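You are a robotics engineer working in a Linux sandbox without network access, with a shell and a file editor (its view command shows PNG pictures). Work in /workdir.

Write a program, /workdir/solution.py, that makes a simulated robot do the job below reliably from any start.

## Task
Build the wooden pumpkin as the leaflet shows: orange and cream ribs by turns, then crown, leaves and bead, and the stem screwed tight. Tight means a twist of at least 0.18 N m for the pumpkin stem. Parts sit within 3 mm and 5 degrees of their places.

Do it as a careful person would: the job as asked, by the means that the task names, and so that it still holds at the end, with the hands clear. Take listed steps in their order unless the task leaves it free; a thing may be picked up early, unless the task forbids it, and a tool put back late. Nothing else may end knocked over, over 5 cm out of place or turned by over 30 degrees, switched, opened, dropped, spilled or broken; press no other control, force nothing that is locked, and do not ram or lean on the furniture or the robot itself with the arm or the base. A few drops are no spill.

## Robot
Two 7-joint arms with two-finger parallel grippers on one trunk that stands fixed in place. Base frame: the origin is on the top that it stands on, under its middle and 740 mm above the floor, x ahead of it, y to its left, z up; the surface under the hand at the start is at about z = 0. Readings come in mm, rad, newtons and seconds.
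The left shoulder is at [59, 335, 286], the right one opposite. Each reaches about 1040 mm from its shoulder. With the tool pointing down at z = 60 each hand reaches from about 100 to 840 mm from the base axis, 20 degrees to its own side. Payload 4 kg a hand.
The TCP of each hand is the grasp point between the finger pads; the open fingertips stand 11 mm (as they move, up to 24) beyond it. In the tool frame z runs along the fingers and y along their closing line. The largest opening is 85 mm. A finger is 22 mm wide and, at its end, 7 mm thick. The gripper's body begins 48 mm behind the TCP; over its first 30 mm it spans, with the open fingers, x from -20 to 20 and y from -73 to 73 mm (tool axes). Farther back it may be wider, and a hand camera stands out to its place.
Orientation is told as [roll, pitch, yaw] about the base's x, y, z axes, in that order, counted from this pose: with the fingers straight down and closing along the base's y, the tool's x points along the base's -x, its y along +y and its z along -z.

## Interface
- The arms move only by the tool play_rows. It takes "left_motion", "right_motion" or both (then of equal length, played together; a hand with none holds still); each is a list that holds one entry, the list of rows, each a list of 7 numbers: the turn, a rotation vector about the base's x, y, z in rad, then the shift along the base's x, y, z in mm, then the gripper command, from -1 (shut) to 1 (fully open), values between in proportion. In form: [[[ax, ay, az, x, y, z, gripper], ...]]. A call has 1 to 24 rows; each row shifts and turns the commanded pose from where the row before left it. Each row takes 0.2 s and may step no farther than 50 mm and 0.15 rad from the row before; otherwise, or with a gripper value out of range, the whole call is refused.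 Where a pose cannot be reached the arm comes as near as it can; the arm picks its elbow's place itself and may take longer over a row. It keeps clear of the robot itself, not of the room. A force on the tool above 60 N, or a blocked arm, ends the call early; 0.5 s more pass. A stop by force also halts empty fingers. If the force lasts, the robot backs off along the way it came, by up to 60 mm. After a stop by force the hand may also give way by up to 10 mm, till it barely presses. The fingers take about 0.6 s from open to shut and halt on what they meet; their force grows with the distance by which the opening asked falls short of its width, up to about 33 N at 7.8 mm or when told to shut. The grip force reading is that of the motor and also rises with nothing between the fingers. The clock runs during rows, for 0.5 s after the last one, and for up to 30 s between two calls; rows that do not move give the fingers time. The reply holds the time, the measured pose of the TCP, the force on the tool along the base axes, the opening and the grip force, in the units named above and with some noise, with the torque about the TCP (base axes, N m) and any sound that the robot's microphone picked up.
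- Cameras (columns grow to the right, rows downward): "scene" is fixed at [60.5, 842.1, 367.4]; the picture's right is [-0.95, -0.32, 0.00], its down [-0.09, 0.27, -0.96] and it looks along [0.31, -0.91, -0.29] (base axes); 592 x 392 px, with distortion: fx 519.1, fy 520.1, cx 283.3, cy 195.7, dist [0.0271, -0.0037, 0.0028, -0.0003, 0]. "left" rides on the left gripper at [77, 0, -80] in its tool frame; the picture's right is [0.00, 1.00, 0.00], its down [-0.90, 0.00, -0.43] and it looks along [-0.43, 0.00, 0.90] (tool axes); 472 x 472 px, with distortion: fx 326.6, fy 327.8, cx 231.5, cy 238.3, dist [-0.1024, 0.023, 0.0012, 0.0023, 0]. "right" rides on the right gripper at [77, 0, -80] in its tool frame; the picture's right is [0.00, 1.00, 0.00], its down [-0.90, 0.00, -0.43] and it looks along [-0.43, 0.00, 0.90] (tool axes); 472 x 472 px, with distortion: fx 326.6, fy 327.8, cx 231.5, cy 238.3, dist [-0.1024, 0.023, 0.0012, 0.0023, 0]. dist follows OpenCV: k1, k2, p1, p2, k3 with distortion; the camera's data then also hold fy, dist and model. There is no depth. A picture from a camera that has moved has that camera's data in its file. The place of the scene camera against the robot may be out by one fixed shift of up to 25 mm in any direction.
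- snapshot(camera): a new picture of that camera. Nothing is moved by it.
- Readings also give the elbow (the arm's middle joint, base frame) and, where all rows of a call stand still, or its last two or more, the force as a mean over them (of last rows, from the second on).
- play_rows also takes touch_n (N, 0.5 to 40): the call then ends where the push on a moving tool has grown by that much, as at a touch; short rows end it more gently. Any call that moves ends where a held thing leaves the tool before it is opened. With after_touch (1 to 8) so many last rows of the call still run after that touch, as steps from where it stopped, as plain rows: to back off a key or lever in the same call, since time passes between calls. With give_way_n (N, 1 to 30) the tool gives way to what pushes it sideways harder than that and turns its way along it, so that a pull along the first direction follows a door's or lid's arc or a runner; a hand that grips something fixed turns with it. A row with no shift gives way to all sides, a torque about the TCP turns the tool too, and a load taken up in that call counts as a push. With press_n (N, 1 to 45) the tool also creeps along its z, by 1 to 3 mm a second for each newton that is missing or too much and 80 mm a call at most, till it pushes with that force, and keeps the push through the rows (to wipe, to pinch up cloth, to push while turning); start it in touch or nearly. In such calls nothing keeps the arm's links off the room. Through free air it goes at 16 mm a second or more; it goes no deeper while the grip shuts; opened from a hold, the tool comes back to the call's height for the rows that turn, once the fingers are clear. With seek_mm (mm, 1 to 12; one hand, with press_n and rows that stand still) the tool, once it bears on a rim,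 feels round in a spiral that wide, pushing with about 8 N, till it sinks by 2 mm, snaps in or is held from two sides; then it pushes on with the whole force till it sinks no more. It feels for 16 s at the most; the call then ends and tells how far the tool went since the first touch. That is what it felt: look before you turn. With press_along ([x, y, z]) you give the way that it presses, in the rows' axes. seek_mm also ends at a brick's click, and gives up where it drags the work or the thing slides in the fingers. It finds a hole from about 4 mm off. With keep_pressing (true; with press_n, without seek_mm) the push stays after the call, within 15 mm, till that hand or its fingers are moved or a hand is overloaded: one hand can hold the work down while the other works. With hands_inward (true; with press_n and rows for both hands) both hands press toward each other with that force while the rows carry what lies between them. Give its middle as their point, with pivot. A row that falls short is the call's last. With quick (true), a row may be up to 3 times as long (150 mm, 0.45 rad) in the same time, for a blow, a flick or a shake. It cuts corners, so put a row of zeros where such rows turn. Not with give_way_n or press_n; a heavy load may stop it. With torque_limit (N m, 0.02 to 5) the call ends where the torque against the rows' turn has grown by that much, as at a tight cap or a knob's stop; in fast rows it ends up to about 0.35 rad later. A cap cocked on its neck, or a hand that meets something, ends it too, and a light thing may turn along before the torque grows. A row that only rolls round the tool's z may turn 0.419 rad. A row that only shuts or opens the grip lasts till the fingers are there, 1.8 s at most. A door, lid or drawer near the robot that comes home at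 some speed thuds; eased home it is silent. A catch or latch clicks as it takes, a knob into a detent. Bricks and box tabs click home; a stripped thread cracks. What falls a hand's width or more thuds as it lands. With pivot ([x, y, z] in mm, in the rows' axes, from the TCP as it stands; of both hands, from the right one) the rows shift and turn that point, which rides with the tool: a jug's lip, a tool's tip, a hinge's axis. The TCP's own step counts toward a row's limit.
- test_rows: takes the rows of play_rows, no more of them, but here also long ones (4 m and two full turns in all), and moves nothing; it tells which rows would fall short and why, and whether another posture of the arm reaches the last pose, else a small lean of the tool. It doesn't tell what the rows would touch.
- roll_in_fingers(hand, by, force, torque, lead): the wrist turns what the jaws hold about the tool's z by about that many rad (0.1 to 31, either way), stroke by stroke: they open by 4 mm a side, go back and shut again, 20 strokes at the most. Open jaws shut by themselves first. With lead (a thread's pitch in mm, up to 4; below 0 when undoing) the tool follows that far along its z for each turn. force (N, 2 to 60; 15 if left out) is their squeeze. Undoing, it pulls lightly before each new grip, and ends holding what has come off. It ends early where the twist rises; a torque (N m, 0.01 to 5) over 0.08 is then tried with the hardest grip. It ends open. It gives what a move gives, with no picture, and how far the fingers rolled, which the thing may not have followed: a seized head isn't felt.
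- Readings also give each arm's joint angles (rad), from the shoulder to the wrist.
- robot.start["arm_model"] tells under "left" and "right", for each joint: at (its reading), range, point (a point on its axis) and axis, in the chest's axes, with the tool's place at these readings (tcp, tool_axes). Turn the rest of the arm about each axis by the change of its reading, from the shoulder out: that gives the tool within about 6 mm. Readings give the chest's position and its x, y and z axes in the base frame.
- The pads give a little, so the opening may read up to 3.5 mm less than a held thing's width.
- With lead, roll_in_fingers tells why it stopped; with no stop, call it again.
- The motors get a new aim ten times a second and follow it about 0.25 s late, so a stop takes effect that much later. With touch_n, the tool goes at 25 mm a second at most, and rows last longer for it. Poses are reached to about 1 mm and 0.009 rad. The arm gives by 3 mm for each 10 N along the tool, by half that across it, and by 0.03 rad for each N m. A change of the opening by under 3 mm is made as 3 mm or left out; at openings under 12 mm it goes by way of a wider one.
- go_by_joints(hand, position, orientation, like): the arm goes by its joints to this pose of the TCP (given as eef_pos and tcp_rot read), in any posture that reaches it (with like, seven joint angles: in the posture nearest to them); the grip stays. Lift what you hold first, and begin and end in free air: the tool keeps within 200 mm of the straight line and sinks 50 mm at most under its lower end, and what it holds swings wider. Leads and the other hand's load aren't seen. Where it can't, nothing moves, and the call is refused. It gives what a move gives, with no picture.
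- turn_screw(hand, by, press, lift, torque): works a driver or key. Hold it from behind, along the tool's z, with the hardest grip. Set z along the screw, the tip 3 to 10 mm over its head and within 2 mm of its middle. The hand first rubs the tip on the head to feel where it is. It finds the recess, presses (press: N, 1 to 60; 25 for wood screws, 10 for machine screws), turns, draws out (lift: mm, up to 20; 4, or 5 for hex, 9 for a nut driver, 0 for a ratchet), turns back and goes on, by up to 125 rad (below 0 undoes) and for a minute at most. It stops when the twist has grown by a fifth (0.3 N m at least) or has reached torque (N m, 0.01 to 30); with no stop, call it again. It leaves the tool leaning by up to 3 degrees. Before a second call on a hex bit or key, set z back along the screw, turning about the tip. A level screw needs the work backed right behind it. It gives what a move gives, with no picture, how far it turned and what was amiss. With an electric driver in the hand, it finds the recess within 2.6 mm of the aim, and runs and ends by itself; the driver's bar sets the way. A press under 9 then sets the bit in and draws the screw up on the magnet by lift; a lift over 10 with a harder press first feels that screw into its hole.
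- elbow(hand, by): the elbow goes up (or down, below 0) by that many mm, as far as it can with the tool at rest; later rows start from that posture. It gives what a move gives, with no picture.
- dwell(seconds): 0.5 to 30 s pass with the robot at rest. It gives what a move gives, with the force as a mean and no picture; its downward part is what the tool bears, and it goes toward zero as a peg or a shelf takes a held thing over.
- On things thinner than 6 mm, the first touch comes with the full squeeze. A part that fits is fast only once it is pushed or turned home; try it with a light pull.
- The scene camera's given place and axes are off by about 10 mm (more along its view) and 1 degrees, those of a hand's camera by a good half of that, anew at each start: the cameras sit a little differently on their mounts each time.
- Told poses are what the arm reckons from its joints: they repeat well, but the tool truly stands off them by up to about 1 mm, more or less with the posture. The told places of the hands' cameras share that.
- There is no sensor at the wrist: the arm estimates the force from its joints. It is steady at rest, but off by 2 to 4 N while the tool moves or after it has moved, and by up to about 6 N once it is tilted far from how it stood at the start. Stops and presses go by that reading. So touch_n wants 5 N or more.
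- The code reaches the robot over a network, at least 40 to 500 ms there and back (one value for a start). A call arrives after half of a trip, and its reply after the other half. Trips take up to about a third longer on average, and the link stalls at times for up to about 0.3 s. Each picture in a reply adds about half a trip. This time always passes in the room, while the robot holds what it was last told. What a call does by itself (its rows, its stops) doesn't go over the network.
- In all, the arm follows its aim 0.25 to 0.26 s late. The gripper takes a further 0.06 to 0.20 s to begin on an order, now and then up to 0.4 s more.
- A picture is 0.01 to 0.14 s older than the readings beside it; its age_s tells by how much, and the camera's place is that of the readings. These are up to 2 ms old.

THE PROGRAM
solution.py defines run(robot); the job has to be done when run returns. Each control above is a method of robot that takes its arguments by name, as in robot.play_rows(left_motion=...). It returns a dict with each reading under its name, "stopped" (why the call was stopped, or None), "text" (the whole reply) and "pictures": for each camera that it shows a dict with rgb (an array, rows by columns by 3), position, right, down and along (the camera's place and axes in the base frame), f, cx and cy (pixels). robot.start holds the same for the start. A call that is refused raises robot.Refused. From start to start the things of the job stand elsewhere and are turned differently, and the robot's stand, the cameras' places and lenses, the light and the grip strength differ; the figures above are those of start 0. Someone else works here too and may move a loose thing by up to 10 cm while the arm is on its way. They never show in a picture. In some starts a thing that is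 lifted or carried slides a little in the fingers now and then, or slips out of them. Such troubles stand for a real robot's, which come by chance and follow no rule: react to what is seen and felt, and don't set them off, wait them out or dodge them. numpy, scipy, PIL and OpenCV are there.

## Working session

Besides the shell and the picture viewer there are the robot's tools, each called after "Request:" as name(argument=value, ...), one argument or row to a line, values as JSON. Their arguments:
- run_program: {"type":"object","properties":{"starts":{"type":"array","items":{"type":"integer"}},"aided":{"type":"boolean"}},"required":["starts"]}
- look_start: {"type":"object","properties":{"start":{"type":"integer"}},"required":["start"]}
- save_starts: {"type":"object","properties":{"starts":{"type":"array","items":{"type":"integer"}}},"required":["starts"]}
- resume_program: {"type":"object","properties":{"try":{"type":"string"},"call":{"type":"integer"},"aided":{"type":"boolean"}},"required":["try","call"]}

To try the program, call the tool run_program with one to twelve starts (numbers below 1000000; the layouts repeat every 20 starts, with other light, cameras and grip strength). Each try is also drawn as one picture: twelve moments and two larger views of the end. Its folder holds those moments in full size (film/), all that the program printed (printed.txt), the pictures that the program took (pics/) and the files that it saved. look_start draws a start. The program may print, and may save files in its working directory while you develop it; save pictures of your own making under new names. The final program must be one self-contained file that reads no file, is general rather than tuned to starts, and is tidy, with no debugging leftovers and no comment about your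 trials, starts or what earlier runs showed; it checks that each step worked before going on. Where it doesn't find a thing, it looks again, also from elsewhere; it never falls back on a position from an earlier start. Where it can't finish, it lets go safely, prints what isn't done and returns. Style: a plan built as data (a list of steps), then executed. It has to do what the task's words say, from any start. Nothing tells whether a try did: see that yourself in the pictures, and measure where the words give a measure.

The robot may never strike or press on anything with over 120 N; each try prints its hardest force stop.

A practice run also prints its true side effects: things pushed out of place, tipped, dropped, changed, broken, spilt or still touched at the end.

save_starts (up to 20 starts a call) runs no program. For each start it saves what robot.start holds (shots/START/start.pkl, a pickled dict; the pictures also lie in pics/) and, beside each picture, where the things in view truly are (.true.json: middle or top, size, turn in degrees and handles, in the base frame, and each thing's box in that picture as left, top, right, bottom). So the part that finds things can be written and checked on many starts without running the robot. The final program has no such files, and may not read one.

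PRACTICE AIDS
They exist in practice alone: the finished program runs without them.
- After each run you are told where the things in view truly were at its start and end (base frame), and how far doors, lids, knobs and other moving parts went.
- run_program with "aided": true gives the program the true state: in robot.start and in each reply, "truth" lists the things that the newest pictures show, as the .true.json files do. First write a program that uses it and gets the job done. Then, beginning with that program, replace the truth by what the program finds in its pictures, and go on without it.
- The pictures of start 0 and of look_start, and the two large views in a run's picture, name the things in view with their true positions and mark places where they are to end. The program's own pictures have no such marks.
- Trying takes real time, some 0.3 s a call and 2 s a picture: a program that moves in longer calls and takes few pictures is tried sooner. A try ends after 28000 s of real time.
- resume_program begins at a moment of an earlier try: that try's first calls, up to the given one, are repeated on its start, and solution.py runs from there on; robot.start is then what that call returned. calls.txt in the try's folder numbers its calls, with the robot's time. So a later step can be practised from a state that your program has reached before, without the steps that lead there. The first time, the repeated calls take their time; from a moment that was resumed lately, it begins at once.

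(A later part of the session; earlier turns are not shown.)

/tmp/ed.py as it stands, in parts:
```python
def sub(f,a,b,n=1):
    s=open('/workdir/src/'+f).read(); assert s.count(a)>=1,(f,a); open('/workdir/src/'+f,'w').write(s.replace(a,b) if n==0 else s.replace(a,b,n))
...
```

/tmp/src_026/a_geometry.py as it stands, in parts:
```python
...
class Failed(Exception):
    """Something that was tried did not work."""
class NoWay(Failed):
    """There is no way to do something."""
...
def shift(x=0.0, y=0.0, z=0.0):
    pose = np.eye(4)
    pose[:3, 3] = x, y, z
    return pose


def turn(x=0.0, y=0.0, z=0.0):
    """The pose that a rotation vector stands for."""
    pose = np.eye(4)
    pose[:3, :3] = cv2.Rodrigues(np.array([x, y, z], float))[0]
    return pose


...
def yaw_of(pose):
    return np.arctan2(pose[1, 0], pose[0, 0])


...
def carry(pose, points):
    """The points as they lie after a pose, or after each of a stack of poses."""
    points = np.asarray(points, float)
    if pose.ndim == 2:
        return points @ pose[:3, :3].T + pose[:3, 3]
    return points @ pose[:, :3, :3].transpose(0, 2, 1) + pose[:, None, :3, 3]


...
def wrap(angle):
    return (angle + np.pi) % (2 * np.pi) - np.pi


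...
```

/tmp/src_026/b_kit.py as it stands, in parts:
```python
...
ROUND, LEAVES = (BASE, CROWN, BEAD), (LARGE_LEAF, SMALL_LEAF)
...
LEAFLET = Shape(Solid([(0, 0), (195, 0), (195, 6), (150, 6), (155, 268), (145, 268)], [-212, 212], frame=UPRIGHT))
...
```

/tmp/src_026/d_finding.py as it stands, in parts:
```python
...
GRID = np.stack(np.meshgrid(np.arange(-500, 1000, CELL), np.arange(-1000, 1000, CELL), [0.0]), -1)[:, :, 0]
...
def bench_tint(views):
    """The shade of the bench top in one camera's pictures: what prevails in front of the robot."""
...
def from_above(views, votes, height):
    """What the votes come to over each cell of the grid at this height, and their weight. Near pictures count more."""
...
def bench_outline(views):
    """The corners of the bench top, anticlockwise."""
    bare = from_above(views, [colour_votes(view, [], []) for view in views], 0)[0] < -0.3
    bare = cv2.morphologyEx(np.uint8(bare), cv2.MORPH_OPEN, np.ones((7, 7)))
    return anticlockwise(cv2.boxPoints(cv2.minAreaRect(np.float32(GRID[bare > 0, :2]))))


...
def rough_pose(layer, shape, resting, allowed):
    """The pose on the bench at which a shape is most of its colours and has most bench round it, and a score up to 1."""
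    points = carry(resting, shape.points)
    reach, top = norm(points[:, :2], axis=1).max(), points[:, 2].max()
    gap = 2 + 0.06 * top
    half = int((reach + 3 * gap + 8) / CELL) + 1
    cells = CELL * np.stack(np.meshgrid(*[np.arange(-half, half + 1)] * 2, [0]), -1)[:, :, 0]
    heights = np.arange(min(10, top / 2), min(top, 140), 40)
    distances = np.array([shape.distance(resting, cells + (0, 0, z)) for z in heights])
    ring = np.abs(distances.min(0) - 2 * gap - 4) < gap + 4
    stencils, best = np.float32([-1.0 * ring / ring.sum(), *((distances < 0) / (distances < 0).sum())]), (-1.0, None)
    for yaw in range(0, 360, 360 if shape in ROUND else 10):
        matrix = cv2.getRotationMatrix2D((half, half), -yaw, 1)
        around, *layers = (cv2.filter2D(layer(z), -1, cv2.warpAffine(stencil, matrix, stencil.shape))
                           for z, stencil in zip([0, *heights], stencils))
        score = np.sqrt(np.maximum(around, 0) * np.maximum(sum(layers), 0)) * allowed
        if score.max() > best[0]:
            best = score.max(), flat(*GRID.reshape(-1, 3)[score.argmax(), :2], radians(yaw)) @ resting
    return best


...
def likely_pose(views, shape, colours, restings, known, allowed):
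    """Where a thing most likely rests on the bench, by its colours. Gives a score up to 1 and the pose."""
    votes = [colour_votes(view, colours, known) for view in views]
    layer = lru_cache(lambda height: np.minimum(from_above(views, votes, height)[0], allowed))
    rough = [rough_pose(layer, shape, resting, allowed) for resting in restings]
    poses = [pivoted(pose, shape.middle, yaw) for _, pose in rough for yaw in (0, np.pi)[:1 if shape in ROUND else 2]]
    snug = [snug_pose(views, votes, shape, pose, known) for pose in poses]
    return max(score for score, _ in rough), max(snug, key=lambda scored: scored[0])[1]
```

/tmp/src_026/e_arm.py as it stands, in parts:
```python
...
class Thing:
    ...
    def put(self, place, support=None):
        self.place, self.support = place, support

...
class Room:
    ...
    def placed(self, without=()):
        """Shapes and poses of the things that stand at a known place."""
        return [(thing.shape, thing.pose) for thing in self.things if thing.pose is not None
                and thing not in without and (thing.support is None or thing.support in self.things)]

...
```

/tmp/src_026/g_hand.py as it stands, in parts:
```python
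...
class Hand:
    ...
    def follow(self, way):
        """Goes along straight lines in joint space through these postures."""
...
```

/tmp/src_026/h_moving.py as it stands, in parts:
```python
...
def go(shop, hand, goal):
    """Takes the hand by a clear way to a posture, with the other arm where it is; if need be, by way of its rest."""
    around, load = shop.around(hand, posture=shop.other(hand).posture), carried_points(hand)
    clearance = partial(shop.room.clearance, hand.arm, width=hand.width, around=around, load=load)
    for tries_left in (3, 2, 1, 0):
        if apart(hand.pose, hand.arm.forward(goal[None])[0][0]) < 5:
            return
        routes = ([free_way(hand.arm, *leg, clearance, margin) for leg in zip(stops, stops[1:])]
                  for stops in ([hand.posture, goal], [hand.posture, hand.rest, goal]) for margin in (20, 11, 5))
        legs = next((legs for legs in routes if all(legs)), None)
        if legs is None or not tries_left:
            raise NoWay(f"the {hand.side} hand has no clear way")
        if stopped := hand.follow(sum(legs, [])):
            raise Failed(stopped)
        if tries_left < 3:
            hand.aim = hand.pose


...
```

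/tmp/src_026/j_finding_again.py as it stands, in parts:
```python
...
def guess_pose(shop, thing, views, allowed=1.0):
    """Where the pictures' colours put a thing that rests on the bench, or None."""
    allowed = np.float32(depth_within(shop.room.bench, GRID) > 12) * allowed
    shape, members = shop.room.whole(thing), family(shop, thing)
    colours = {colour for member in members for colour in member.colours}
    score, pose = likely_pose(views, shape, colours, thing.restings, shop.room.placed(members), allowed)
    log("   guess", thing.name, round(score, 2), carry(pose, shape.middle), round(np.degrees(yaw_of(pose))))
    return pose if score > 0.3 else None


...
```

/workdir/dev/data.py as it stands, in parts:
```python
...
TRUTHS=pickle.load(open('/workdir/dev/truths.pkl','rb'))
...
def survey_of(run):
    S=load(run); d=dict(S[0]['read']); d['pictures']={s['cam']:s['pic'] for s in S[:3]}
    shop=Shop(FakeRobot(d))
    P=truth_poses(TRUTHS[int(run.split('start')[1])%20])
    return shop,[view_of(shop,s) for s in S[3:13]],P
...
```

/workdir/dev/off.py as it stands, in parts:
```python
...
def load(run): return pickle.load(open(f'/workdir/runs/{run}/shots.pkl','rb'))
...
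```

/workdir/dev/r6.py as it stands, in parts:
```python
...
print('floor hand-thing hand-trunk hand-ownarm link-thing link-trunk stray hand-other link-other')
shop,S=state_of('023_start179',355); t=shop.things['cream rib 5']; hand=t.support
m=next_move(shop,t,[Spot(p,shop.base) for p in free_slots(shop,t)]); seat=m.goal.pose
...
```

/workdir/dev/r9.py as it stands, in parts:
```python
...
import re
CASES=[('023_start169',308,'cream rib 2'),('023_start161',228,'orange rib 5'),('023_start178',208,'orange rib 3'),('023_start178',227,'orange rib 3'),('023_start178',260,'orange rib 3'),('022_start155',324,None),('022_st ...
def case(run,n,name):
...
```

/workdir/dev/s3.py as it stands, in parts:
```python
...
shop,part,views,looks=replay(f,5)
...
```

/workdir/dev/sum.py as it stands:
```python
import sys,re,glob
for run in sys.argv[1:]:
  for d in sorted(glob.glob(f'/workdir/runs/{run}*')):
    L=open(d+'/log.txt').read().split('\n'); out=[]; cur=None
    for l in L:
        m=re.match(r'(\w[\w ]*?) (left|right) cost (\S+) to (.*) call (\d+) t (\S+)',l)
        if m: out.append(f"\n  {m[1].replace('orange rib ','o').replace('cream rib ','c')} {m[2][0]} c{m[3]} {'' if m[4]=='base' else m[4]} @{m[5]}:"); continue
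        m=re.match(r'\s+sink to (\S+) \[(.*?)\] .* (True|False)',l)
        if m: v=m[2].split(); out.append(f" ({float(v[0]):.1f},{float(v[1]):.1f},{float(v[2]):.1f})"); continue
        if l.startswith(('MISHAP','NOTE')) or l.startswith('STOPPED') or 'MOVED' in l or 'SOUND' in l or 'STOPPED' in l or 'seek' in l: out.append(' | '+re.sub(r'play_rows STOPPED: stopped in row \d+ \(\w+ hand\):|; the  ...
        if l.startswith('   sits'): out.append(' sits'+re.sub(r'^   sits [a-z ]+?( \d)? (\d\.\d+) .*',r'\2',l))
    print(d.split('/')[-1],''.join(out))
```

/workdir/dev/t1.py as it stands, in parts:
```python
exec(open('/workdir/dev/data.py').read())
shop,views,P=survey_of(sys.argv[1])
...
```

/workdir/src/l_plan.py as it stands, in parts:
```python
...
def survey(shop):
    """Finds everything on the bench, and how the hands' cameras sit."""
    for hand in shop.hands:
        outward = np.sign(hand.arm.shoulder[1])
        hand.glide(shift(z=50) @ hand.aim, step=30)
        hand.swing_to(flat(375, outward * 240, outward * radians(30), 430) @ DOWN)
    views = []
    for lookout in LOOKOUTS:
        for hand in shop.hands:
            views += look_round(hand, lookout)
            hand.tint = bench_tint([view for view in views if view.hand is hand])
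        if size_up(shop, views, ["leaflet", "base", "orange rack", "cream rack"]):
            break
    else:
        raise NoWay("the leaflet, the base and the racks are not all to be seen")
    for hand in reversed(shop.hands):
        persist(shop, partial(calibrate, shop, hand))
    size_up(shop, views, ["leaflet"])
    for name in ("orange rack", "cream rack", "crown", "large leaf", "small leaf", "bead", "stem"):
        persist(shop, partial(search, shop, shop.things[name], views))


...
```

```bash
cd /workdir && export OMP_NUM_THREADS=1 && python - <<'EOF'
exec(open('/workdir/dev/ed.py').read())
sub('d_finding.py','''    stencils, best = np.float32([-1.0 * ring / ring.sum(), *((distances < 0) / (distances < 0).sum())]), (-1.0, None)
''','''    stencils, best = np.float32([-1.0 * ring / ring.sum(), *((distances < 0) / (distances < 0).sum())]), (-1.0, None)
    images = [np.minimum(layer(0), allowed), *(np.where(allowed > 0, layer(z), -1) for z in heights)]
''')
sub('d_finding.py','''        around, *layers = (cv2.filter2D(layer(z), -1, cv2.warpAffine(stencil, matrix, stencil.shape))
                           for z, stencil in zip([0, *heights], stencils))''','''        around, *layers = (cv2.filter2D(image, -1, cv2.warpAffine(stencil, matrix, stencil.shape))
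                           for image, stencil in zip(images, stencils))''')
sub('d_finding.py','''lru_cache(lambda height: np.minimum(from_above(views, votes, height)[0], allowed))''','''lru_cache(lambda height: from_above(views, votes, height)[0])''')
sub('j_finding_again.py','shop.room.placed(members), allowed)','shop.room.placed(members) + shop.room.fixed, allowed)')
EOF
cat > dev/t2.py <<'EOF'
exec(open('/workdir/dev/data.py').read())
import glob
ALL=sorted(d.split('/')[-1] for d in glob.glob('/workdir/runs/0[12]*') if d.split('/')[-1][:3]>='019' and not d.split('/')[-1].startswith('024'))
k,n=map(int,sys.argv[1:3]); L=[]; log=lambda *a:L.append(a)
for run in ALL[k::n]:
  try: shop,views,P=survey_of(run)
  except Exception as e: print(run,e); continue
  T=shop.things; out=[]
  for h in shop.hands: h.tint=bench_tint([v for v in views if v.hand is h])
  if 'leaflet' not in P: c=P['cream rack']; P['leaflet']=c@shift(290,-200)@turn(z=-np.pi/2)
  shop.room.bench=bench_outline(views)
  for name in ['leaflet','base','orange rack','cream rack']+sys.argv[3:]:
    name=name.replace('_',' '); t=T[name]; p=guess_pose(shop,t,views); sc=L[-1][2]
    false=0
    if name in P and name in ('leaflet','base'):
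        guess_pose(shop,t,views,np.float32(norm((GRID-carry(P[name],t.shape.middle))[...,:2],axis=-1)>t.shape.high[1]*0.6)); false=L[-1][2]
    t.put(p)
    if p is None or name not in P: out.append(f'{name[:3]} {sc:.2f} none'); continue
    d=(carry(p,t.shape.middle)-carry(P[name],t.shape.middle))[:2]; a=np.degrees(wrap(yaw_of(p)-yaw_of(P[name]))) if t.shape not in ROUND else 0
    out.append(f'{name[:3]} {sc:.2f}/{false:.2f} {norm(d):3.0f} {a:4.0f}')
  print(run[9:],' | '.join(out),flush=True)
EOF
(timeout 570 python dev/t2.py 0 2 > /tmp/o1 2>&1 & timeout 570 python dev/t2.py 1 2 > /tmp/o2 2>&1; wait); cat /tmp/o1 /tmp/o2
```

```text
101 lea 0.56/0.28   2   -2 | bas 0.83/0.56   3    0 | ora 0.54/0.00   2   -2 | cre 0.67/0.00   8   -1
105 lea 0.41/0.37  71   -2 | bas 0.86/0.55   7    0 | ora 0.52/0.00  11   -2 | cre 0.53/0.00   4   -1
109 lea 0.42/0.34   4    1 | bas 0.78/0.50   7    0 | ora 0.50/0.00   9   -2 | cre 0.56/0.00   1   -3
111 lea 0.37/0.34  10   -1 | bas 0.82/0.54   7    0 | ora 0.46/0.00   9    0 | cre 0.68/0.00  10   -1
114 lea 0.44/0.28   8   -0 | bas 0.81/0.53   9    0 | ora 0.52/0.00   6    1 | cre 0.63/0.00   6   -1
118 lea 0.51/0.30   2    0 | bas 0.90/0.52   2    0 | ora 0.54/0.00   3   -0 | cre 0.61/0.00   2   -1
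121 lea 0.56/0.29  10   -0 | bas 0.84/0.59   3    0 | ora 0.54/0.00   4   -2 | cre 0.60/0.00   6    0
020_start125 [Errno 2] No such file or directory: '/workdir/runs/020_start125/shots.pkl'
128 lea 0.41/0.35  13    0 | bas 0.82/0.53   7    0 | ora 0.51/0.00  10   -2 | cre 0.58/0.00   5    0
130 lea 0.55/0.27   8    0 | bas 0.88/0.50   4    0 | ora 0.53/0.00  12    2 | cre 0.59/0.00   3    0
133 lea 0.55/0.30   3   -1 | bas 0.82/0.54   2    0 | ora 0.53/0.00   4   -1 | cre 0.60/0.00   3   -1
137 lea 0.52/0.31   1   -0 | bas 0.91/0.57   2    0 | ora 0.52/0.00   8   -1 | cre 0.60/0.00   3    0
140 lea 0.61/0.25   5   -1 | bas 0.84/0.56   2    0 | ora 0.52/0.00   2   -1 | cre 0.60/0.00   3   -1
143 lea 0.47/0.37   6    0 | bas 0.82/0.55   5    0 | ora 0.58/0.00   5   -1 | cre 0.53/0.00   3   -1
148 lea 0.43/0.35   6   -0 | bas 0.87/0.55   1    0 | ora 0.52/0.00  10    0 | cre 0.61/0.00   2    0
141 lea 0.59/0.27   4   -0 | bas 0.84/0.57   3    0 | ora 0.53/0.00   4   -0 | cre 0.66/0.00   2    0
151 lea 0.36/0.32   3   -1 | bas 0.82/0.50   5    0 | ora 0.47/0.00   4   -1 | cre 0.61/0.00   2   -2
154 lea 0.46/0.27   2   -0 | bas 0.83/0.57   1    0 | ora 0.55/0.00   2    0 | cre 0.63/0.00   3    3
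156 lea 0.46/0.27   3    0 | bas 0.85/0.53   5    0 | ora 0.53/0.00   3   -1 | cre 0.60/0.00   1   -2
160 lea 0.61/0.24   1    1 | bas 0.83/0.54   2    0 | ora 0.50/0.00  17  179 | cre 0.59/0.00   1    0
167 lea 0.55/0.33  91   -7 | bas 0.83/0.47   1    0 | ora 0.58/0.00   1    1 | cre 0.59/0.00   3    1
161 lea 0.58/0.27   4   -1 | bas 0.82/0.57   4    0 | ora 0.53/0.00   3   -2 | cre 0.68/0.00   7   -1
165 lea 0.41/0.37  71    0 | bas 0.88/0.55   5    0 | ora 0.53/0.00   6   -2 | cre 0.55/0.00   5    1
169 lea 0.45/0.35   1    1 | bas 0.82/0.54   2    0 | ora 0.51/0.00   4    0 | cre 0.60/0.00   1    0
171 lea 0.37/0.32   4   -0 | bas 0.82/0.47   3    0 | ora 0.45/0.00   3   -1 | cre 0.59/0.00   3    0
174 lea 0.46/0.29   4   -1 | bas 0.85/0.58   4    0 | ora 0.53/0.00   4   -1 | cre 0.63/0.00   4   -2
178 lea 0.50/0.28   4   -1 | bas 0.89/0.52   7    0 | ora 0.53/0.00   9   -1 | cre 0.61/0.00   2   -1
184 lea 0.47/0.29   1    0 | bas 0.83/0.57   5    0 | ora 0.57/0.00   4   -3 | cre 0.54/0.00   1    0
189 lea 0.44/0.35   2   -0 | bas 0.80/0.53   6    0 | ora 0.52/0.00   6   -1 | cre 0.57/0.00   2   -4
195 lea 0.57/0.30   1   -0 | bas 0.86/0.49   2    0 | ora 0.56/0.00   2   -0 | cre 0.57/0.00   3    1
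200 lea 0.52/0.26   8    1 | bas 0.81/0.57   7    0 | ora 0.53/0.00   6   -1 | cre 0.55/0.00   9   -1
104 lea 0.46/0.30  13   -0 | bas 0.79/0.58  12    0 | ora 0.55/0.00   7    1 | cre 0.55/0.00  10   -1
106 lea 0.36/0.41  56  -10 | bas 0.87/0.46  10    0 | ora 0.56/0.00   8    1 | cre 0.61/0.00   8   -0
110 lea 0.54/0.26  13   -1 | bas 0.82/0.49   7    0 | ora 0.53/0.00  14   -2 | cre 0.58/0.00  11   -2
112 lea 0.42/0.34   4    1 | bas 0.88/0.45   5    0 | ora 0.54/0.00   3    0 | cre 0.53/0.00  10   -2
116 lea 0.48/0.27   8    0 | bas 0.87/0.56  10    0 | ora 0.49/0.00  12    1 | cre 0.58/0.00   5    1
119 lea 0.33/0.41  44   -5 | bas 0.83/0.43  10    0 | ora 0.55/0.00  13    0 | cre 0.60/0.00   9    0
124 lea 0.46/0.29   1   -1 | bas 0.80/0.56   6    0 | ora 0.55/0.00   4   -1 | cre 0.56/0.00   2   -2
126 lea 0.39/0.41  49  -10 | bas 0.90/0.47   6    0 | ora 0.56/0.00   9    0 | cre 0.61/0.00   3   -2
129 lea 0.42/0.35   5    1 | bas 0.78/0.51   7    0 | ora 0.51/0.00   6   -1 | cre 0.56/0.00   4   -2
131 lea 0.37/0.33   6   -1 | bas 0.82/0.54   3    0 | ora 0.46/0.00   4   -1 | cre 0.65/0.00  13    0
020_start136 [Errno 2] No such file or directory: '/workdir/runs/020_start136/shots.pkl'
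139 lea 0.33/0.41 148  177 | bas 0.83/0.43   2    0 | ora 0.56/0.00   3   -1 | cre 0.61/0.00   2    0
142 lea 0.53/0.25   2    0 | bas 0.91/0.52   1    0 | ora 0.52/0.00   3    1 | cre 0.62/0.00   1    0
147 lea 0.52/0.34  90   -7 | bas 0.80/0.41   1    0 | ora 0.51/0.00   2    0 | cre 0.60/0.00   4    0
153 lea 0.54/0.29   1   -1 | bas 0.84/0.56   1    0 | ora 0.51/0.00   4   -1 | cre 0.58/0.00   4   -1
144 lea 0.46/0.30   4    0 | bas 0.83/0.58   5    0 | ora 0.56/0.00   3   -0 | cre 0.54/0.00   1    1
152 lea 0.45/0.32   7    0 | bas 0.87/0.50   8    0 | ora 0.54/0.00   4   -1 | cre 0.54/0.00   6   -1
155 lea 0.57/0.32   4    0 | bas 0.86/0.50   2    0 | ora 0.57/0.00   2   -0 | cre 0.58/0.00   4   -1
158 lea 0.50/0.29   2    0 | bas 0.90/0.55   2    0 | ora 0.53/0.00   6   -0 | cre 0.60/0.00   3   -1
163 lea 0.44/0.37   6   -1 | bas 0.79/0.55  12    0 | ora 0.57/0.00   5   -1 | cre 0.52/0.00  12    0
168 lea 0.42/0.35   3   -1 | bas 0.89/0.54   1    0 | ora 0.52/0.00   5   -1 | cre 0.58/0.00   1    0
164 lea 0.47/0.27   3    1 | bas 0.80/0.58   4    0 | ora 0.54/0.00   7    1 | cre 0.54/0.00  27  179
166 lea 0.39/0.40  53  -11 | bas 0.91/0.46   4    0 | ora 0.57/0.00   4   -1 | cre 0.62/0.00   5    0
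170 lea 0.53/0.27   2   -1 | bas 0.89/0.51   5    0 | ora 0.55/0.00   4   -0 | cre 0.60/0.00   2    0
172 lea 0.45/0.32   3    0 | bas 0.92/0.48   1    0 | ora 0.55/0.00   0   -2 | cre 0.55/0.00   1    0
177 lea 0.52/0.32   7   -0 | bas 0.91/0.48   2    0 | ora 0.55/0.00   5    1 | cre 0.57/0.00   3    2
179 lea 0.36/0.42  50   -4 | bas 0.84/0.46   3    0 | ora 0.58/0.00   1   -1 | cre 0.62/0.00   2    2
188 lea 0.40/0.34   8    1 | bas 0.86/0.52   8    0 | ora 0.52/0.00   8    0 | cre 0.59/0.00   9    1
192 lea 0.48/0.32   7    0 | bas 0.88/0.52  11    0 | ora 0.53/0.00   2   -1 | cre 0.54/0.00  18    0
199 lea 0.37/0.42  55   -5 | bas 0.85/0.45   0    0 | ora 0.59/0.00   2    0 | cre 0.59/0.00   5    2
202 lea 0.49/0.27  14    1 | bas 0.82/0.54  13    0 | ora 0.49/0.00  11   -1 | cre 0.65/0.00  11   -1
```

```bash
cd /workdir && export OMP_NUM_THREADS=1 && cat dev/off.py | head -70; python - <<'EOF'
import pickle
T=pickle.load(open('/workdir/dev/truths.pkl','rb'))
for k in range(20): print(k,[ (t['centre'],t['yaw']) for t in T[k] if t['name']=='leaflet'])
EOF
```

```text
import glob,pickle,sys,time,json
for f in sorted(glob.glob('/workdir/src/*.py')): exec(compile(open(f).read(),f,'exec'))
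exec(open('/workdir/dev/stub.py').read())
np.set_printoptions(precision=2, suppress=True, linewidth=200)
def load(run): return pickle.load(open(f'/workdir/runs/{run}/shots.pkl','rb'))
def tool_of(s):
    r=s['read']; P=shift(*r[s['cam']+'_eef_pos']); P[:3,:3]=Rotation.from_euler('xyz',r[s['cam']+'_tcp_rot']).as_matrix()@DOWN[:3,:3]; return P
def mount(t,deg): return nudge(np.r_[t,radians(deg)])
def crop(view,point,half=50,scale=4,draw=()):
    c=view.pixels(np.array([point],float))[0]; x0,y0=c-half
    M=np.array([[scale,0,-x0*scale],[0,scale,-y0*scale]])
    im=cv2.warpAffine(view.rgb[...,::-1].astype(np.uint8),M,(2*half*scale,)*2,flags=cv2.INTER_CUBIC)
    for shape,pose,*o in draw:
        p,_,_=visible_edges(view,shape,pose,o[0] if o else [])
        for u in (view.pixels(carry(pose,p))-(x0,y0))*scale: cv2.circle(im,tuple(np.round(u).astype(int)),1,(255,255,0),-1)
    return im
def tile(ims,cols):
    ims=list(ims)
    while len(ims)%cols: ims.append(ims[0]*0)
    return np.vstack([np.hstack(ims[i:i+cols]) for i in range(0,len(ims),cols)])
#M0={'left':mount([1.38,2.16,8.42],[-.22,.47,-.01]),'right':mount([-3.48,.47,6.52],[.42,-.06,-.37])}
#def named(run): return {s['name']:View(s['pic'],M0.get(s['cam'],np.eye(4))) for s in load(run)}
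def ortho(v,P,xr,yr,z,res,gain=1.5,step=10,outline=None):
    X,Y=np.meshgrid(np.arange(*xr,res),np.arange(yr[1],yr[0],-res)); im=v.sample(np.float32(v.rgb),v.pixels(carry(P,np.stack([X,Y,0*X+z],-1))))
    im=np.ascontiguousarray(np.clip(im[...,::-1]*gain,0,255).astype(np.uint8))
    for a in range(int(np.ceil(xr[0]/step))*step,int(xr[1]),step):
        x=int(round((a-xr[0])/res)); im[:,x]=im[:,x]*.75+50; cv2.putText(im,str(a),(x+1,10),0,.35,(255,255,255))
    for b in range(int(np.floor(yr[0]/step))*step+step,int(yr[1]),step):
        y=int(round((yr[1]-b)/res)); im[y]=im[y]*.75+50; cv2.putText(im,str(b),(1,y-1),0,.35,(255,255,255))
    if outline is not None: cv2.polylines(im,[np.round(np.c_[outline[:,0]-xr[0],yr[1]-outline[:,1]]/res).astype(np.int32)],True,(255,255,0),1)
    return im
0 [([625.0, -23.0, 133.0], -88.0)]
1 [([616.0, 31.0, 133.0], -103.0)]
2 [([623.0, -74.0, 133.0], -88.0)]
3 [([568.0, 46.0, 133.0], -86.0)]
4 [([541.0, -91.0, 133.0], -84.0)]
5 []
6 []
7 []
8 [([608.0, 288.0, 133.0], -85.0)]
9 [([577.0, 261.0, 133.0], -94.0)]
10 [([592.0, 67.0, 133.0], -139.0)]
11 [([533.0, 153.0, 133.0], -87.0)]
12 [([564.0, -93.0, 133.0], -85.0)]
13 [([612.0, 344.0, 133.0], -96.0)]
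14 [([578.0, 129.0, 133.0], -102.0)]
15 [([555.0, 49.0, 133.0], -35.0)]
16 [([617.0, 399.0, 133.0], -78.0)]
17 [([526.0, 13.0, 133.0], -136.0)]
18 [([558.0, -40.0, 133.0], -130.0)]
19 []
```

```bash
cd /workdir && export OMP_NUM_THREADS=1 && python - <<'EOF'
exec(open('/workdir/dev/data.py').read())
for lay,runs in {5:['023_start165','019_start105'],6:['023_start166','020_start126','026_start206'],7:['026_start207'],19:['025_start199','023_start179']}.items():
    for run in runs:
        f=next((t for s in load(run) for t in s['truth'] or [] if t['name']=='leaflet'),None)
        if f: print(lay,f); TRUTHS[lay].append(f); break
    else: print(lay,'none')
pickle.dump(TRUTHS,open('/workdir/dev/truths.pkl','wb'))
exec(open('/workdir/dev/ed.py').read())
sub('d_finding.py','''    ring = np.abs(distances.min(0) - 2 * gap - 4) < gap + 4
''','''    ring = np.abs(distances.min(0) - 2 * gap - 4) < gap + 4
    if shape is LEAFLET:  # it hides the bench beside and behind it
        ring &= cells[..., 0] < 0
''')
EOF
sed -i "s/for name in \['leaflet','base','orange rack','cream rack'\]+sys.argv\[3:\]/for name in sys.argv[3:]/" dev/t2.py
(timeout 570 python dev/t2.py 0 2 leaflet > /tmp/o1 2>&1 & timeout 570 python dev/t2.py 1 2 leaflet > /tmp/o2 2>&1; wait); cat /tmp/o1 /tmp/o2 | grep -v Errno | awk '{print $1%20, $0}' | sort -n | cut -d' ' -f2- | paste - - -
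```

```text
5 {'name': 'leaflet', 'centre': [522.0, 235.0, 133.0], 'size': [420.0, 193.0, 265.0], 'yaw': -90.0, 'tilt': 0, 'foot_top_z': [0.0, 265.0]}
6 none
7 {'name': 'leaflet', 'centre': [511.0, -18.0, 133.0], 'size': [420.0, 193.0, 265.0], 'yaw': -53.0, 'tilt': 0, 'foot_top_z': [0.0, 265.0]}
19 {'name': 'leaflet', 'centre': [451.0, 258.0, 133.0], 'size': [420.0, 193.0, 265.0], 'yaw': -4.0, 'tilt': 0, 'foot_top_z': [0.0, 265.0]}
140 lea 0.91/0.31   5   -1	160 lea 0.91/0.30   3    0	200 lea 0.91/0.37   8    1
101 lea 0.91/0.35   2   -1	121 lea 0.91/0.36  10   -0	141 lea 0.90/0.33   5   -0
161 lea 0.90/0.34   3   -1	142 lea 0.91/0.33   2    0	202 lea 0.91/0.37  10 -180
143 lea 0.90/0.50   6    0	163 lea 0.90/0.51   6   -1	104 lea 0.91/0.40  13   -0
124 lea 0.92/0.39   2   -0	144 lea 0.92/0.40   4   -0	164 lea 0.90/0.37   2    1
184 lea 0.91/0.38   1    1	105 lea 0.86/0.58   2   -2	165 lea 0.89/0.61   1    0
106 lea 0.92/0.72  55  -11	126 lea 0.91/0.70  49  -10	166 lea 0.91/0.70  54  -11
206 lea 0.91/0.70  47  -11	147 lea 0.89/0.53   2    0	167 lea 0.91/0.53   1    1
207 lea 0.90/0.57   9    1	128 lea 0.89/0.62  13    0	148 lea 0.89/0.60   7    0
168 lea 0.88/0.62   3   -1	188 lea 0.89/0.57   7    1	109 lea 0.88/0.66   3    1
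129 lea 0.87/0.64   5    1	169 lea 0.87/0.62   1    1	189 lea 0.87/0.63   3   -0
110 lea 0.89/0.38  13   -1	130 lea 0.90/0.39   8    1	170 lea 0.90/0.42   0   -1
111 lea 0.82/0.56   9   -1	131 lea 0.82/0.52   3   -3	151 lea 0.82/0.53   4   -1
171 lea 0.81/0.53   2   -1	112 lea 0.89/0.47   2    0	152 lea 0.87/0.41   6    0
172 lea 0.88/0.43   3    0	192 lea 0.88/0.41   7    1	133 lea 0.89/0.45   1   -1
153 lea 0.87/0.45   2   -1	213 lea 0.87/0.48   9    0	114 lea 0.91/0.40   7    1
154 lea 0.91/0.38   1   -0	174 lea 0.91/0.40   4   -1	155 lea 0.91/0.46   4    0
195 lea 0.91/0.41   2    0	116 lea 0.85/0.40   8    0	156 lea 0.87/0.40   2    0
137 lea 0.87/0.44   1   -0	177 lea 0.88/0.46  10   -0	217 lea 0.89/0.46   6   -1
118 lea 0.92/0.48   1   -1	158 lea 0.91/0.49   2    0	178 lea 0.90/0.47   2   -1
119 lea 0.91/0.62   9   -0	139 lea 0.91/0.63   1   -0	179 lea 0.91/0.60   2    1
199 lea 0.91/0.61   3   -0		
```

```bash
cd /workdir && export OMP_NUM_THREADS=1 && python - <<'EOF'
exec(open('/workdir/dev/ed.py').read())
sub('d_finding.py','''for yaw in (0, np.pi)[:1 if shape in ROUND else 2]]''','''for yaw in (0, np.pi)[:1 if shape in (*ROUND, LEAFLET) else 2]]''')
sub('h_moving.py','''        if stopped := hand.follow(sum(legs, [])):
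            raise Failed(stopped)''','''        if stopped := hand.follow(sum(legs, [])):
            raise NoWay(stopped)''')
EOF
python dev/sum.py 026_start213 026_start200 | cut -c1-700
```

```text
026_start213 
  o1 l c0.94  @111: | NOTE DROP orange rib 1 [224.23 460.27 193.92] call 122 | [123] SOUND ['heard: thud'] | MISHAP Lost('the orange rib 1 is not where it was') call 124
  o1 l c2.09 hand @137:
  o1 r c3.39  @163: (0.2,-0.1,0.1) sits0.93
  o2 l c1.29  @178: (-0.3,0.1,-0.9) sits0.99
  o3 l c0.27  @203: (-1.1,-0.2,-1.0) sits0.99
  o4 l c0.91  @228: | NOTE DROP orange rib 4 [307.73 438.62 215.29] call 239 | [240] SOUND ['heard: thud'] | MISHAP Lost('the orange rib 4 is not where it was') call 241 | NOTE drag orange rib 4 left push 14.96 [35. 0. 0.] call 254 | NOTE drag orange rib 4 left press 14.96 [35. 0. 0.] call 278 | NOTE shift base left [-10.87 -40.57 0. ] call 298 | MOVED pumpkin base (302, ([333., 344., 92., -54.])) 310 [320. 304. 92. -52.] | NOTE drag orange rib 4 left grasp 10.98 [ 49.5 -49.5 0. ] call 310
  o4 l c9.3 hand @331:
  o4 r c2.67  @351: (-0.6,-0.5,9.2) (-1.1,0.3,1.2) sits0.98
  o5 l c1.93  @382: | NOTE DROP orange rib 5 [322.71 417.72 211.79] call 395 | [396] SOUND ['heard: thud'] | MISHAP Lost('the orange rib 5 is not where it was') call 397
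  o5 l c1.38 hand @410:
  o5 r c4.77  @436: (-1.3,-0.0,5.3) (-1.4,-0.1,4.8) (-1.5,-0.3,0.2) sits0.99
  c1 l c0.96  @455: | NOTE DROP cream rib 1 [407.75 281.16 236.49] call 467 | [468] SOUND ['heard: thud'] | MISHAP Lost('the cream rib 1 is not where it was') call 469
  c1 l c7.46 hand @481:
  c1 r c2.85  @500: (1.0,0.4,-0.1) sits0.99
  c2 l c0.97  @517: | NOTE DROP cream rib 2 [400.78 236.85 210.04] call 529 | [530] SOUND ['heard: thud'] | MISHAP Lost('the cream rib 2 is not where it was') call 531
  c2 l c1.35 hand @544:
  c2 r c3.27  @563: (-0.1,-0.2,8.8) | MISHAP NoWay('the right hand has no clear way') call 583
  c2 r c2.28  @583: | MISHAP NoWay('the right hand has no clear way') call 583
  c2 r c2.28  @583: | MISHAP NoWay('the right hand has no clear way') call 583
  c2 r c2.28  @583: | MISHAP NoWay('the right hand has no clear way') call 583 | STOPPED the right hand has no clear way | NOTE put aside cream rib 2 call 583 | [590] SOUND ['heard: thud']
026_start200 
  o1 l c2.91  @102: (0.2,-0.2,0.2) sits1.0
  o2 l c1.37  @128: (0.4,-0.3,0.1) sits1.0
  o3 l c1.02  @151: (-0.1,-0.2,0.0) sits1.0
  o4 l c0.55  @174: | NOTE DROP orange rib 4 [348.19 67.49 241.77] call 184 | [185] SOUND ['heard: thud'] | MISHAP Lost('the orange rib 4 is not where it was') call 186
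  o4 l c1.53 hand @199:
  o4 r c0.96  @225: (-0.3,0.5,3.3) (-0.5,-0.2,-1.5) sits0.95
  o5 l c2.5  @245: (-0.2,-0.2,8.3) (0.3,-0.3,-0.4) sits1.0
  c1 r c0.91  @283: | NOTE DROP cream rib 1 [362.74 -66.46 200.68] call 294 | [295] SOUND ['heard: thud'] | MISHAP Lost('the cream rib 1 is not where it was') call 296
  c1 r c1.62 hand @309:
  c1 l c1.05  @329: (-0.1,0.2,-1.0) sits0.99
  c2 r c0.91  @346: | NOTE DROP cream rib 2 [338.93 -28.54 242.66] call 357 | [358] SOUND ['heard: thud'] | MISHAP Lost('the cream rib 2 is not where it was') call 359
  c2 l c1.31 hand @373:
  c2 r c1.07  @393: (-0.3,0.6,-2.9) (-0.2,-0.1,7.7) (0.3,1.5,7.3) (1.4,1.7,6.6) (0.6,1.6,5.0) (0.2,-0.8,4.1) (1.2,-0.7,3.4) (1.4,-0.7,2.8) (1.7,0.5,8.0) (-0.5,1.2,7.7) (-1.7,1.0,-1.2) sits0.99
  c3 r c0.34  @486: | NOTE DROP cream rib 3 [223.13 -35.12 269.97] call 496 | MISHAP Lost('the cream rib 3 is not where it was') call 498
  c3 r c14.29 [498.89 135.28   3.  ] @510: | MISHAP Lost('the cream rib 3 is not where it was') call 519 | NOTE drag cream rib 3 right grasp 6.18 [52.5 90.93 0. ] call 530
  c3 r c1.58 hand @551:
  c3 l c0.99  @572: (0.3,0.2,-0.2) sits1.0
  c4 r c1.26  @595: | NOTE DROP cream rib 4 [ 256.07 -147.41 272.4 ] call 607 | [608] SOUND ['heard: thud'] | MISHAP Lost('the cream rib 4 is not where it was') call 609
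  c4 r c13.17 [296.72  81.11   3.  ] @621: | MISHAP Lost('the cream rib 4 is not where it was') call 631
  c4 r c16.67 [364.72   1.11   3.  ] @643: | MISHAP Lost('the cream rib 4 is not where it was') call 652 | NOTE drag cream rib 4 right grasp 8.15 [74.25 74.25 0. ] call 666
  c4 r c6.69 hand @690: | MISHAP Lost('the cream rib 4 is not where it was') call 701
  c4 r c6.73 hand @713:
  c4 l c0.91  @733: (0.2,0.3,9.2) (0.7,0.5,-1.3) sits0.98
  c5 r c1.59  @758: | NOTE DROP cream rib 5 [ 135.31 -155.56 190.7 ] call 770 | [771] SOUND ['heard: thud'] | MISHAP Lost('the cream rib 5 is not where it was') call 772 | MISHAP NoWay('the cream rib 5 is not to be found') call 839 | NOTE drag cream rib 5 left grasp 10.22 [101.42 27.18 0. ] call 851
  c5 l c6.25 [320.  32.   3.] @880:
  c5 l c1.51 hand @898:
  c5 r c1.1  @917: (0.0,-0.8,7.2) (-0.1,0.0,7.2) (-0.4,-1.0,5.7) (-1.6,-0.5,2.5) (-1.6,-0.4,-1.7) sits0.97
  crown l c1.32  @955: | NOTE DROP crown [512.99 282.61 63.6 ] call 966 | MISHAP Lost('the crown is not where it was') call 968 | MOVED crown disc (960, ([ 521., 295., 6., -165.])) 974 [ 514. 277. 6. -172.]
  crown l c0.41  @980: (0.3,0.2,39.9) (0.2,0.1,8.1) sits0.9
  large leaf l c2.21  @1003: | NOTE DROP large leaf [479.71 205.77 227.09] call 1013 | [1014] SOUND ['heard: thud'] | MISHAP Lost('the large leaf is not where it was') call 1015 | MOVED large leaf (1007, ([ 394., 387., 4., -164.])) 1021 [ 767. 345. 4. -126.] | MISHAP NoWay('no hand has a way to bring the large leaf') call 1031 | MISHAP NoWay('no hand has a way to bring the large leaf') call 1031 | MISHAP NoWay('no hand has a way to bring the large leaf') call 1031 | MISHAP NoWay('no hand has a way to bring the large leaf') call 1031 | STOPPED no hand has a way to bring the large leaf
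```

```bash
cd /workdir && python dev/sum.py 026_start202 026_start207 026_start217 | cut -c1-600
```

```text
026_start202 
  o1 l c2.78  @103: (0.8,0.1,0.5) sits1.0
  o2 l c1.34  @129: | NOTE DROP orange rib 2 [339.22 188.1 220.64] call 140 | [141] SOUND ['heard: thud, thud'] | MISHAP Lost('the orange rib 2 is not where it was') call 142
  o2 l c2.1 hand @154:
  o2 r c1.36  @173: (0.0,-0.2,5.4) (0.2,0.0,5.2) (0.4,-0.1,5.1) (-1.1,-0.5,4.4) (-1.2,-0.6,-0.1) sits0.99
  o3 l c1.55  @211: (-0.0,0.2,-0.5) sits0.99
  o4 l c0.41  @237: (0.4,-0.0,-0.0) sits0.99
  o5 l c1.69  @263: (0.2,-0.1,6.5) (0.1,-0.6,6.5) (-0.1,-0.0,6.4) (0.4,-0.3,-0.8) sits1.0
  c1 r c1.16  @308: | NOTE DROP cream rib 1 [385.65 -92.83 147.53] call 319 | [320] SOUND ['heard: thud'] | MISHAP Lost('the cream rib 1 is not where it was') call 321
  c1 r c1.23 hand @333:
  c1 l c0.99  @357: (1.1,-0.4,-1.5) sits0.98
  c2 r c1.17  @372: (0.0,-0.8,10.3) (0.1,0.3,1.4) sits0.99
  c3 r c0.66  @412: (0.5,-0.2,-0.7) sits0.94
  c4 r c1.21  @438: (-0.5,0.0,0.1) sits0.99
  c5 r c1.83  @464: | NOTE DROP cream rib 5 [302.78 72.55 250.49] call 474 | MISHAP Lost('the cream rib 5 is not where it was') call 476
  c5 r c1.63 hand @489:
  c5 l c1.07  @508: (0.5,0.2,-0.9) sits0.98
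  crown r c1.5  @525: | NOTE DROP crown [261.9 134.19 204.7 ] call 537 | [538] SOUND ['heard: thud'] | MISHAP Lost('the crown is not where it was') call 539 | MOVED crown disc (531, ([ 113., 138., 6., -140.])) 545 [259. 147. 6. -46.]
  crown r c6.43  @551: (-0.6,0.3,40.3) (-0.2,0.5,7.9) sits0.9
  large leaf l c1.57  @576: | NOTE DROP large leaf [395.45 409.85 86.31] call 588 | [589] SOUND ['heard: thud'] | MISHAP Lost('the large leaf is not where it was') call 590 | MOVED large leaf (582, ([ 386., 417., 4., -120.])) 596 [ 413. 433. 4. -112.]
  large leaf l c0.65  @602: (-0.7,-0.2,27.3) (0.1,0.0,-0.4) sits0.99
  small leaf r c5.43  @629: | NOTE DROP small leaf [ 447.91 -212.31 239.4 ] call 640 | [641] SOUND ['heard: thud'] | MISHAP Lost('the small leaf is not where it was') call 642 | MOVED small leaf (634, ([ 224., -383., 4., 34.])) 650 [ 469. -214. 4. -93.]
  small leaf r c2.07  @656: (0.3,0.3,20.1) (-0.0,0.0,-0.6) sits1.0
  bead r c3.14  @682: | NOTE DROP bead [ 432.08 -285.85 212.34] call 692 | [693] SOUND ['heard: thud'] | MISHAP Lost('the bead is not where it was') call 694 | MOVED wooden bead (686, ([ 241., -305., 7., 165.])) 700 [ 474. -356. 7. 128.]
  bead r c0.94  @706: (-0.2,0.5,19.4) | seek -2.899141780465385 [-1.5 2.9 4. ] sits0.98
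  stem r c4.95 [ 500. -450.    0.] @732: | NOTE DROP stem [ 442.39 -368.11 45.72] call 743 | MISHAP Lost('the stem is not where it was') call 745 | MOVED pumpkin stem (737, ([ 407., -345., 12., 85.])) 751 [ 401. -333. 12. -93.]
  stem r c4.96 [ 500. -450.    0.] @758:
  stem r c0.97  @776: (-0.8,-1.0,-0.3) sits0.76
026_start207 
  o1 r c1.66  @103: (0.1,-0.2,8.8) (-0.8,0.3,-0.2) sits0.99
  o2 r c1.2  @142: (-0.2,-0.8,-0.1) sits0.93
  o3 r c1.49  @166: (0.3,0.7,9.5) (-0.0,-0.3,-0.2) sits0.99
  o4 r c1.87  @209: (1.0,-0.2,-0.0) sits0.98
  o5 r c3.64  @231: | [241]  the held thing left the tool | MISHAP Lost('the orange rib 5 is not where it was') call 241
  o5 l c2.55 hand @253:
  o5 r c4.47  @279: (0.5,0.5,0.1) sits1.0
  c1 r c1.16  @296: | NOTE DROP cream rib 1 [ 516.28 -324.21 181.34] call 306 | [307] SOUND ['heard: thud'] | MISHAP Lost('the cream rib 1 is not where it was') call 308
  c1 r c1.38 hand @323:
  c1 l c2.96  @342: (-0.8,-0.2,10.9) (0.0,0.1,0.5) sits0.99
  c2 r c1.6  @369: | NOTE DROP cream rib 2 [ 547.32 -332.28 143.22] call 382 | [383] SOUND ['heard: thud'] | MISHAP Lost('the cream rib 2 is not where it was') call 384
  c2 r c1.27 hand @396:
  c2 l c4.59  @421: (-0.1,-0.5,8.1) (1.0,-0.2,-0.5) sits1.0
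  c3 r c1.42  @453: | NOTE DROP cream rib 3 [ 503.19 -364.54 145.82] call 465 | MISHAP Lost('the cream rib 3 is not where it was') call 467
  c3 r c1.56 hand @480:
  c3 l c10.23  @500: (-0.4,-0.1,2.8) (-0.4,0.4,-1.7) sits1.0
  c4 r c1.29  @516: | NOTE DROP cream rib 4 [ 478.71 -380.96 152.79] call 528 | [529] SOUND ['heard: thud'] | MISHAP Lost('the cream rib 4 is not where it was') call 530
  c4 l c2.53 hand @546:
  c4 r c1.2  @566: (-0.3,-0.3,-0.6) sits0.88
  c5 r c7.37  @581: | [591]  the held thing left the tool | MISHAP Lost('the cream rib 5 is not where it was') call 591
  c5 r c5.75 [ 368.89 -303.28    3.  ] @603:
  c5 l c3.2 hand @622:
  c5 r c6.37  @642: (1.0,-0.4,5.0) (1.1,-0.7,0.8) sits0.99 | MISHAP Lost('the cream rib 5 is not where it was') call 660 sits0.98
  crown l c4.42  @665: | NOTE DROP crown [ 74.4 -149.39 192.47] call 677 | [678] SOUND ['heard: thud'] | MISHAP Lost('the crown is not where it was') call 679 | MOVED crown disc (671, ([ -50., -176., 6., 94.])) 685 [ 74. -151. 6. 110.]
  crown l c4.56  @692: (-0.6,0.4,40.2) (0.0,0.5,8.2) sits0.94
  large leaf r c2.19  @714: | NOTE DROP large leaf [297.46 131.59 178.74] call 726 | [727] SOUND ['heard: thud'] | MISHAP Lost('the large leaf is not where it was') call 728 | MOVED large leaf (720, ([149., 162., 4., 19.])) 735 [264. 121. 4. -76.]
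  large leaf r c1.71  @743: (-0.3,-0.2,28.1) (-0.4,-0.0,0.2) sits0.95
  small leaf r c1.57  @769: | NOTE DROP small leaf [ 417.83 -456.42 214.97] call 779 | [780] SOUND ['heard: thud'] | MISHAP Lost('the small leaf is not where it was') call 781 | MOVED small leaf (773, ([ 481., -678., 4., -79.])) 787 [ 395. -449. 4. -14.]
  small leaf r c4.77 [150. 150.   0.] @794:
  small leaf r c1.55  @812: (-0.5,0.0,20.9) (0.3,-0.1,-0.5) sits0.95
  bead r c3.78  @837: | NOTE DROP bead [ 441.21 -408.69 212.56] call 848 | [849] SOUND ['heard: thud'] | MISHAP Lost('the bead is not where it was') call 850 | MOVED wooden bead (841, ([ 717., -542., 7., 45.])) 856 [ 426. -378. 7. -56.]
  bead r c0.72  @863: (-0.7,-0.1,12.0) (-0.9,-0.1,-0.2) sits0.91
  stem r c7.64 [127.55 150.    14.57] @888: | NOTE DROP stem [316.65 128.41 184.76] call 900 | [901] SOUND ['heard: thud'] | MISHAP Lost('the stem is not where it was') call 902 | MOVED pumpkin stem (892, ([ 773., -450., 12., 158.])) 908 [317. 178. 12. 27.] | NOTE drag stem right push 6.41 [ 0. 105. 0.] call 917 | MOVED pumpkin stem (923, ([317., 178., 12., 27.])) 936 [291. 237. 12. 46.]
  stem r c3.91 [130.56 161.22  14.57] @943:
  stem r c5.86 [ 350. -150.    0.] @963:
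  stem r c0.98  @982: (-0.4,0.6,0.8) sits0.91 | MOVED pumpkin base (1079, ([ 258., -361., 92., 146.])) 1082 [ 257. -360. 92. 142.]
026_start217 
  o1 l c0.6  @109: (0.5,-0.0,-0.2) sits0.97
  o2 l c0.4  @134: | NOTE DROP orange rib 2 [345.95 241.04 210.72] call 145 | [146] SOUND ['heard: thud'] | MISHAP Lost('the orange rib 2 is not where it was') call 147
  o2 r c3.47 hand @159:
  o2 l c1.01  @185: (-0.1,0.5,6.3) (0.9,0.5,5.5) (0.9,0.5,5.3) (0.5,-1.4,5.3) (1.7,-0.4,4.2) (1.1,-0.4,3.9) (0.1,0.8,3.3) (1.1,1.3,2.6) (1.3,1.2,1.7) sits0.33 | MISHAP Lost('the orange rib 2 is not where it was') call 233 sits0.21
  o2 l c1.49 hand @248:
  o2 r c2.06  @268: (-0.5,0.2,9.2) (0.7,0.6,9.8) (0.1,2.1,14.8) (-0.2,-1.0,14.5) (0.8,0.0,9.1) (-1.4,0.2,0.2) sits0.89
  o3 l c1.22  @333: (0.6,0.1,4.5) (0.2,0.2,0.1) sits0.99
  o4 l c0.71  @362: | NOTE DROP orange rib 4 [555.73 325.5 150.85] call 372 | [373] SOUND ['heard: thud'] | MISHAP Lost('the orange rib 4 is not where it was') call 374
  o4 l c1.47 hand @387:
  o4 r c2.93  @412: (-0.9,-0.2,-1.2) sits0.88
  o5 l c1.84  @428: (0.8,-0.3,-0.5) sits1.0
  c1 l c0.23  @454: (-0.3,0.3,-0.6) sits0.99
  c2 l c0.23  @479: (-0.0,0.3,0.5) sits1.0
  c3 l c0.35  @501: | NOTE DROP cream rib 3 [289.6 90.17 147.78] call 511 | MISHAP Lost('the cream rib 3 is not where it was') call 513
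  c3 l c1.33 hand @526:
  c3 r c2.37  @551: (0.1,0.1,10.0) (0.2,0.8,5.6) (1.2,0.7,5.2) (1.8,0.6,4.9) (-0.0,1.2,7.8) (0.0,-0.8,7.6) (1.5,0.1,8.5) (-1.5,-0.0,-0.5) sits0.89
  c4 l c1.55  @613: | NOTE DROP cream rib 4 [322.13 138.84 227.78] call 626 | [627] SOUND ['heard: thud'] | MISHAP Lost('the cream rib 4 is not where it was') call 628
  c4 l c3.84 hand @640:
  c4 r c2.51  @659: (0.3,-0.5,-1.3) sits0.94
  c5 l c2.08  @674: | NOTE DROP cream rib 5 [225.73 142.3 154.11] call 686 | MISHAP Lost('the cream rib 5 is not where it was') call 688
  c5 l c1.74 hand @703:
  c5 r c3.37  @728: (-0.5,-0.1,-0.9) sits1.0
  crown l c1.42  @746: | NOTE DROP crown [522.52 430.45 225.94] call 757 | [758] SOUND ['heard: thud'] | MISHAP Lost('the crown is not where it was') call 759 | MOVED crown disc (751, ([377., 594., 6., 72.])) 765 [ 451. 355. 6. -125.]
  crown l c0.5  @771: (0.6,-0.7,40.2) (0.2,-0.3,8.1) sits0.95
  large leaf l c2.96  @796: | NOTE DROP large leaf [619.87 401.26 174.78] call 806 | [807] SOUND ['heard: thud'] | MISHAP Lost('the large leaf is not where it was') call 808 | MISHAP NoWay('the large leaf is not to be found') call 872 | MISHAP NoWay('the large leaf is not to be found') call 936
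  large leaf l c2.94  @949: (-0.4,-0.1,28.4) (-0.3,-0.5,0.2) sits0.96
  small leaf r c10.14 [ 150. -100.    0.] @975: | NOTE DROP small leaf [147.82 -47.71 82.01] call 987 | [988] SOUND ['heard: thud'] | MISHAP Lost('the small leaf is not where it was') call 989 | MOVED small leaf (980, ([ 55., 211., 4., 171.])) 995 [ 180. -48. 4. -129.]
  small leaf l c2.39  @1001: | [1013]  the held thing left the tool | MISHAP Lost('the small leaf is not where it was') call 1013 | MOVED small leaf (1007, ([ 180., -48., 4., -129.])) 1019 [ 190. -41. 4. -109.]
  small leaf l c3.36  @1026: (0.8,-0.0,29.1) | seek -0.3765969607165971 [-0.2 -7.1 3.2] sits0.98 | NOTE straighten small leaf -4.093450629307654 sits1.0 | NOTE drag bead right press 7.3 [ 24.75 -24.75 0. ] call 1062 | MOVED wooden bead (1067, ([ 85., 69., 7., -90.])) 1079 [107. 48. 7. -90.] | NOTE drag bead left press 5.56 [ 27.18 -101.42 0. ] call 1086 | MOVED wooden bead (1093, ([107., 48., 7., -90.])) 1105 [110. 29. 7. -89.] | NOTE drag bead left press 5.52 [ 18.12 -67.61 0. ] call 1111 | MOVED wooden bead (1115, ([110., 29., 7., -89.])) 1127 [115. 15. 7. -90.]
  bead l c7.74  @1133: | NOTE DROP bead [272.07 66.92 184.34] call 1143 | [1144] SOUND ['heard: thud'] | MISHAP Lost('the bead is not where it was') call 1145 | MOVED wooden bead (1137, ([115., 15., 7., -90.])) 1151 [ 413. 114. 7. -163.] | MISHAP NoWay('no hand has a way to bring the bead') call 1157 | MISHAP NoWay('no hand has a way to bring the bead') call 1157 | NOTE drag bead left press 8.04 [-24.75 -24.75 0. ] call 1157 | MOVED wooden bead (1162, ([ 413., 114., 7., -163.])) 1174 [ 390. 88. 7. -164.]
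  bead l c3.11  @1180: (0.2,0.2,20.6) | [1199]  it sank and bears again, or is held from two sides | seek -0.7501822562652478 [-1.4 -0.6 1.8] sits0.96
  stem l c2.03 [ 150.   -172.45   14.57] @1204: | NOTE DROP stem [ 28.77 -169.13 60.72] call 1214 | MISHAP Lost('the stem is not where it was') call 1216 | MOVED pumpkin stem (1208, ([ 29., -175., 12., -146.])) 1222 [ 46. -181. 12. -135.]
  stem l c2.09 [ 150.   -172.45   14.57] @1229:
  stem r c11.35 [300. 500.   0.] @1247:
  stem l c1.9  @1268: (1.4,0.5,0.2) sits0.98
```

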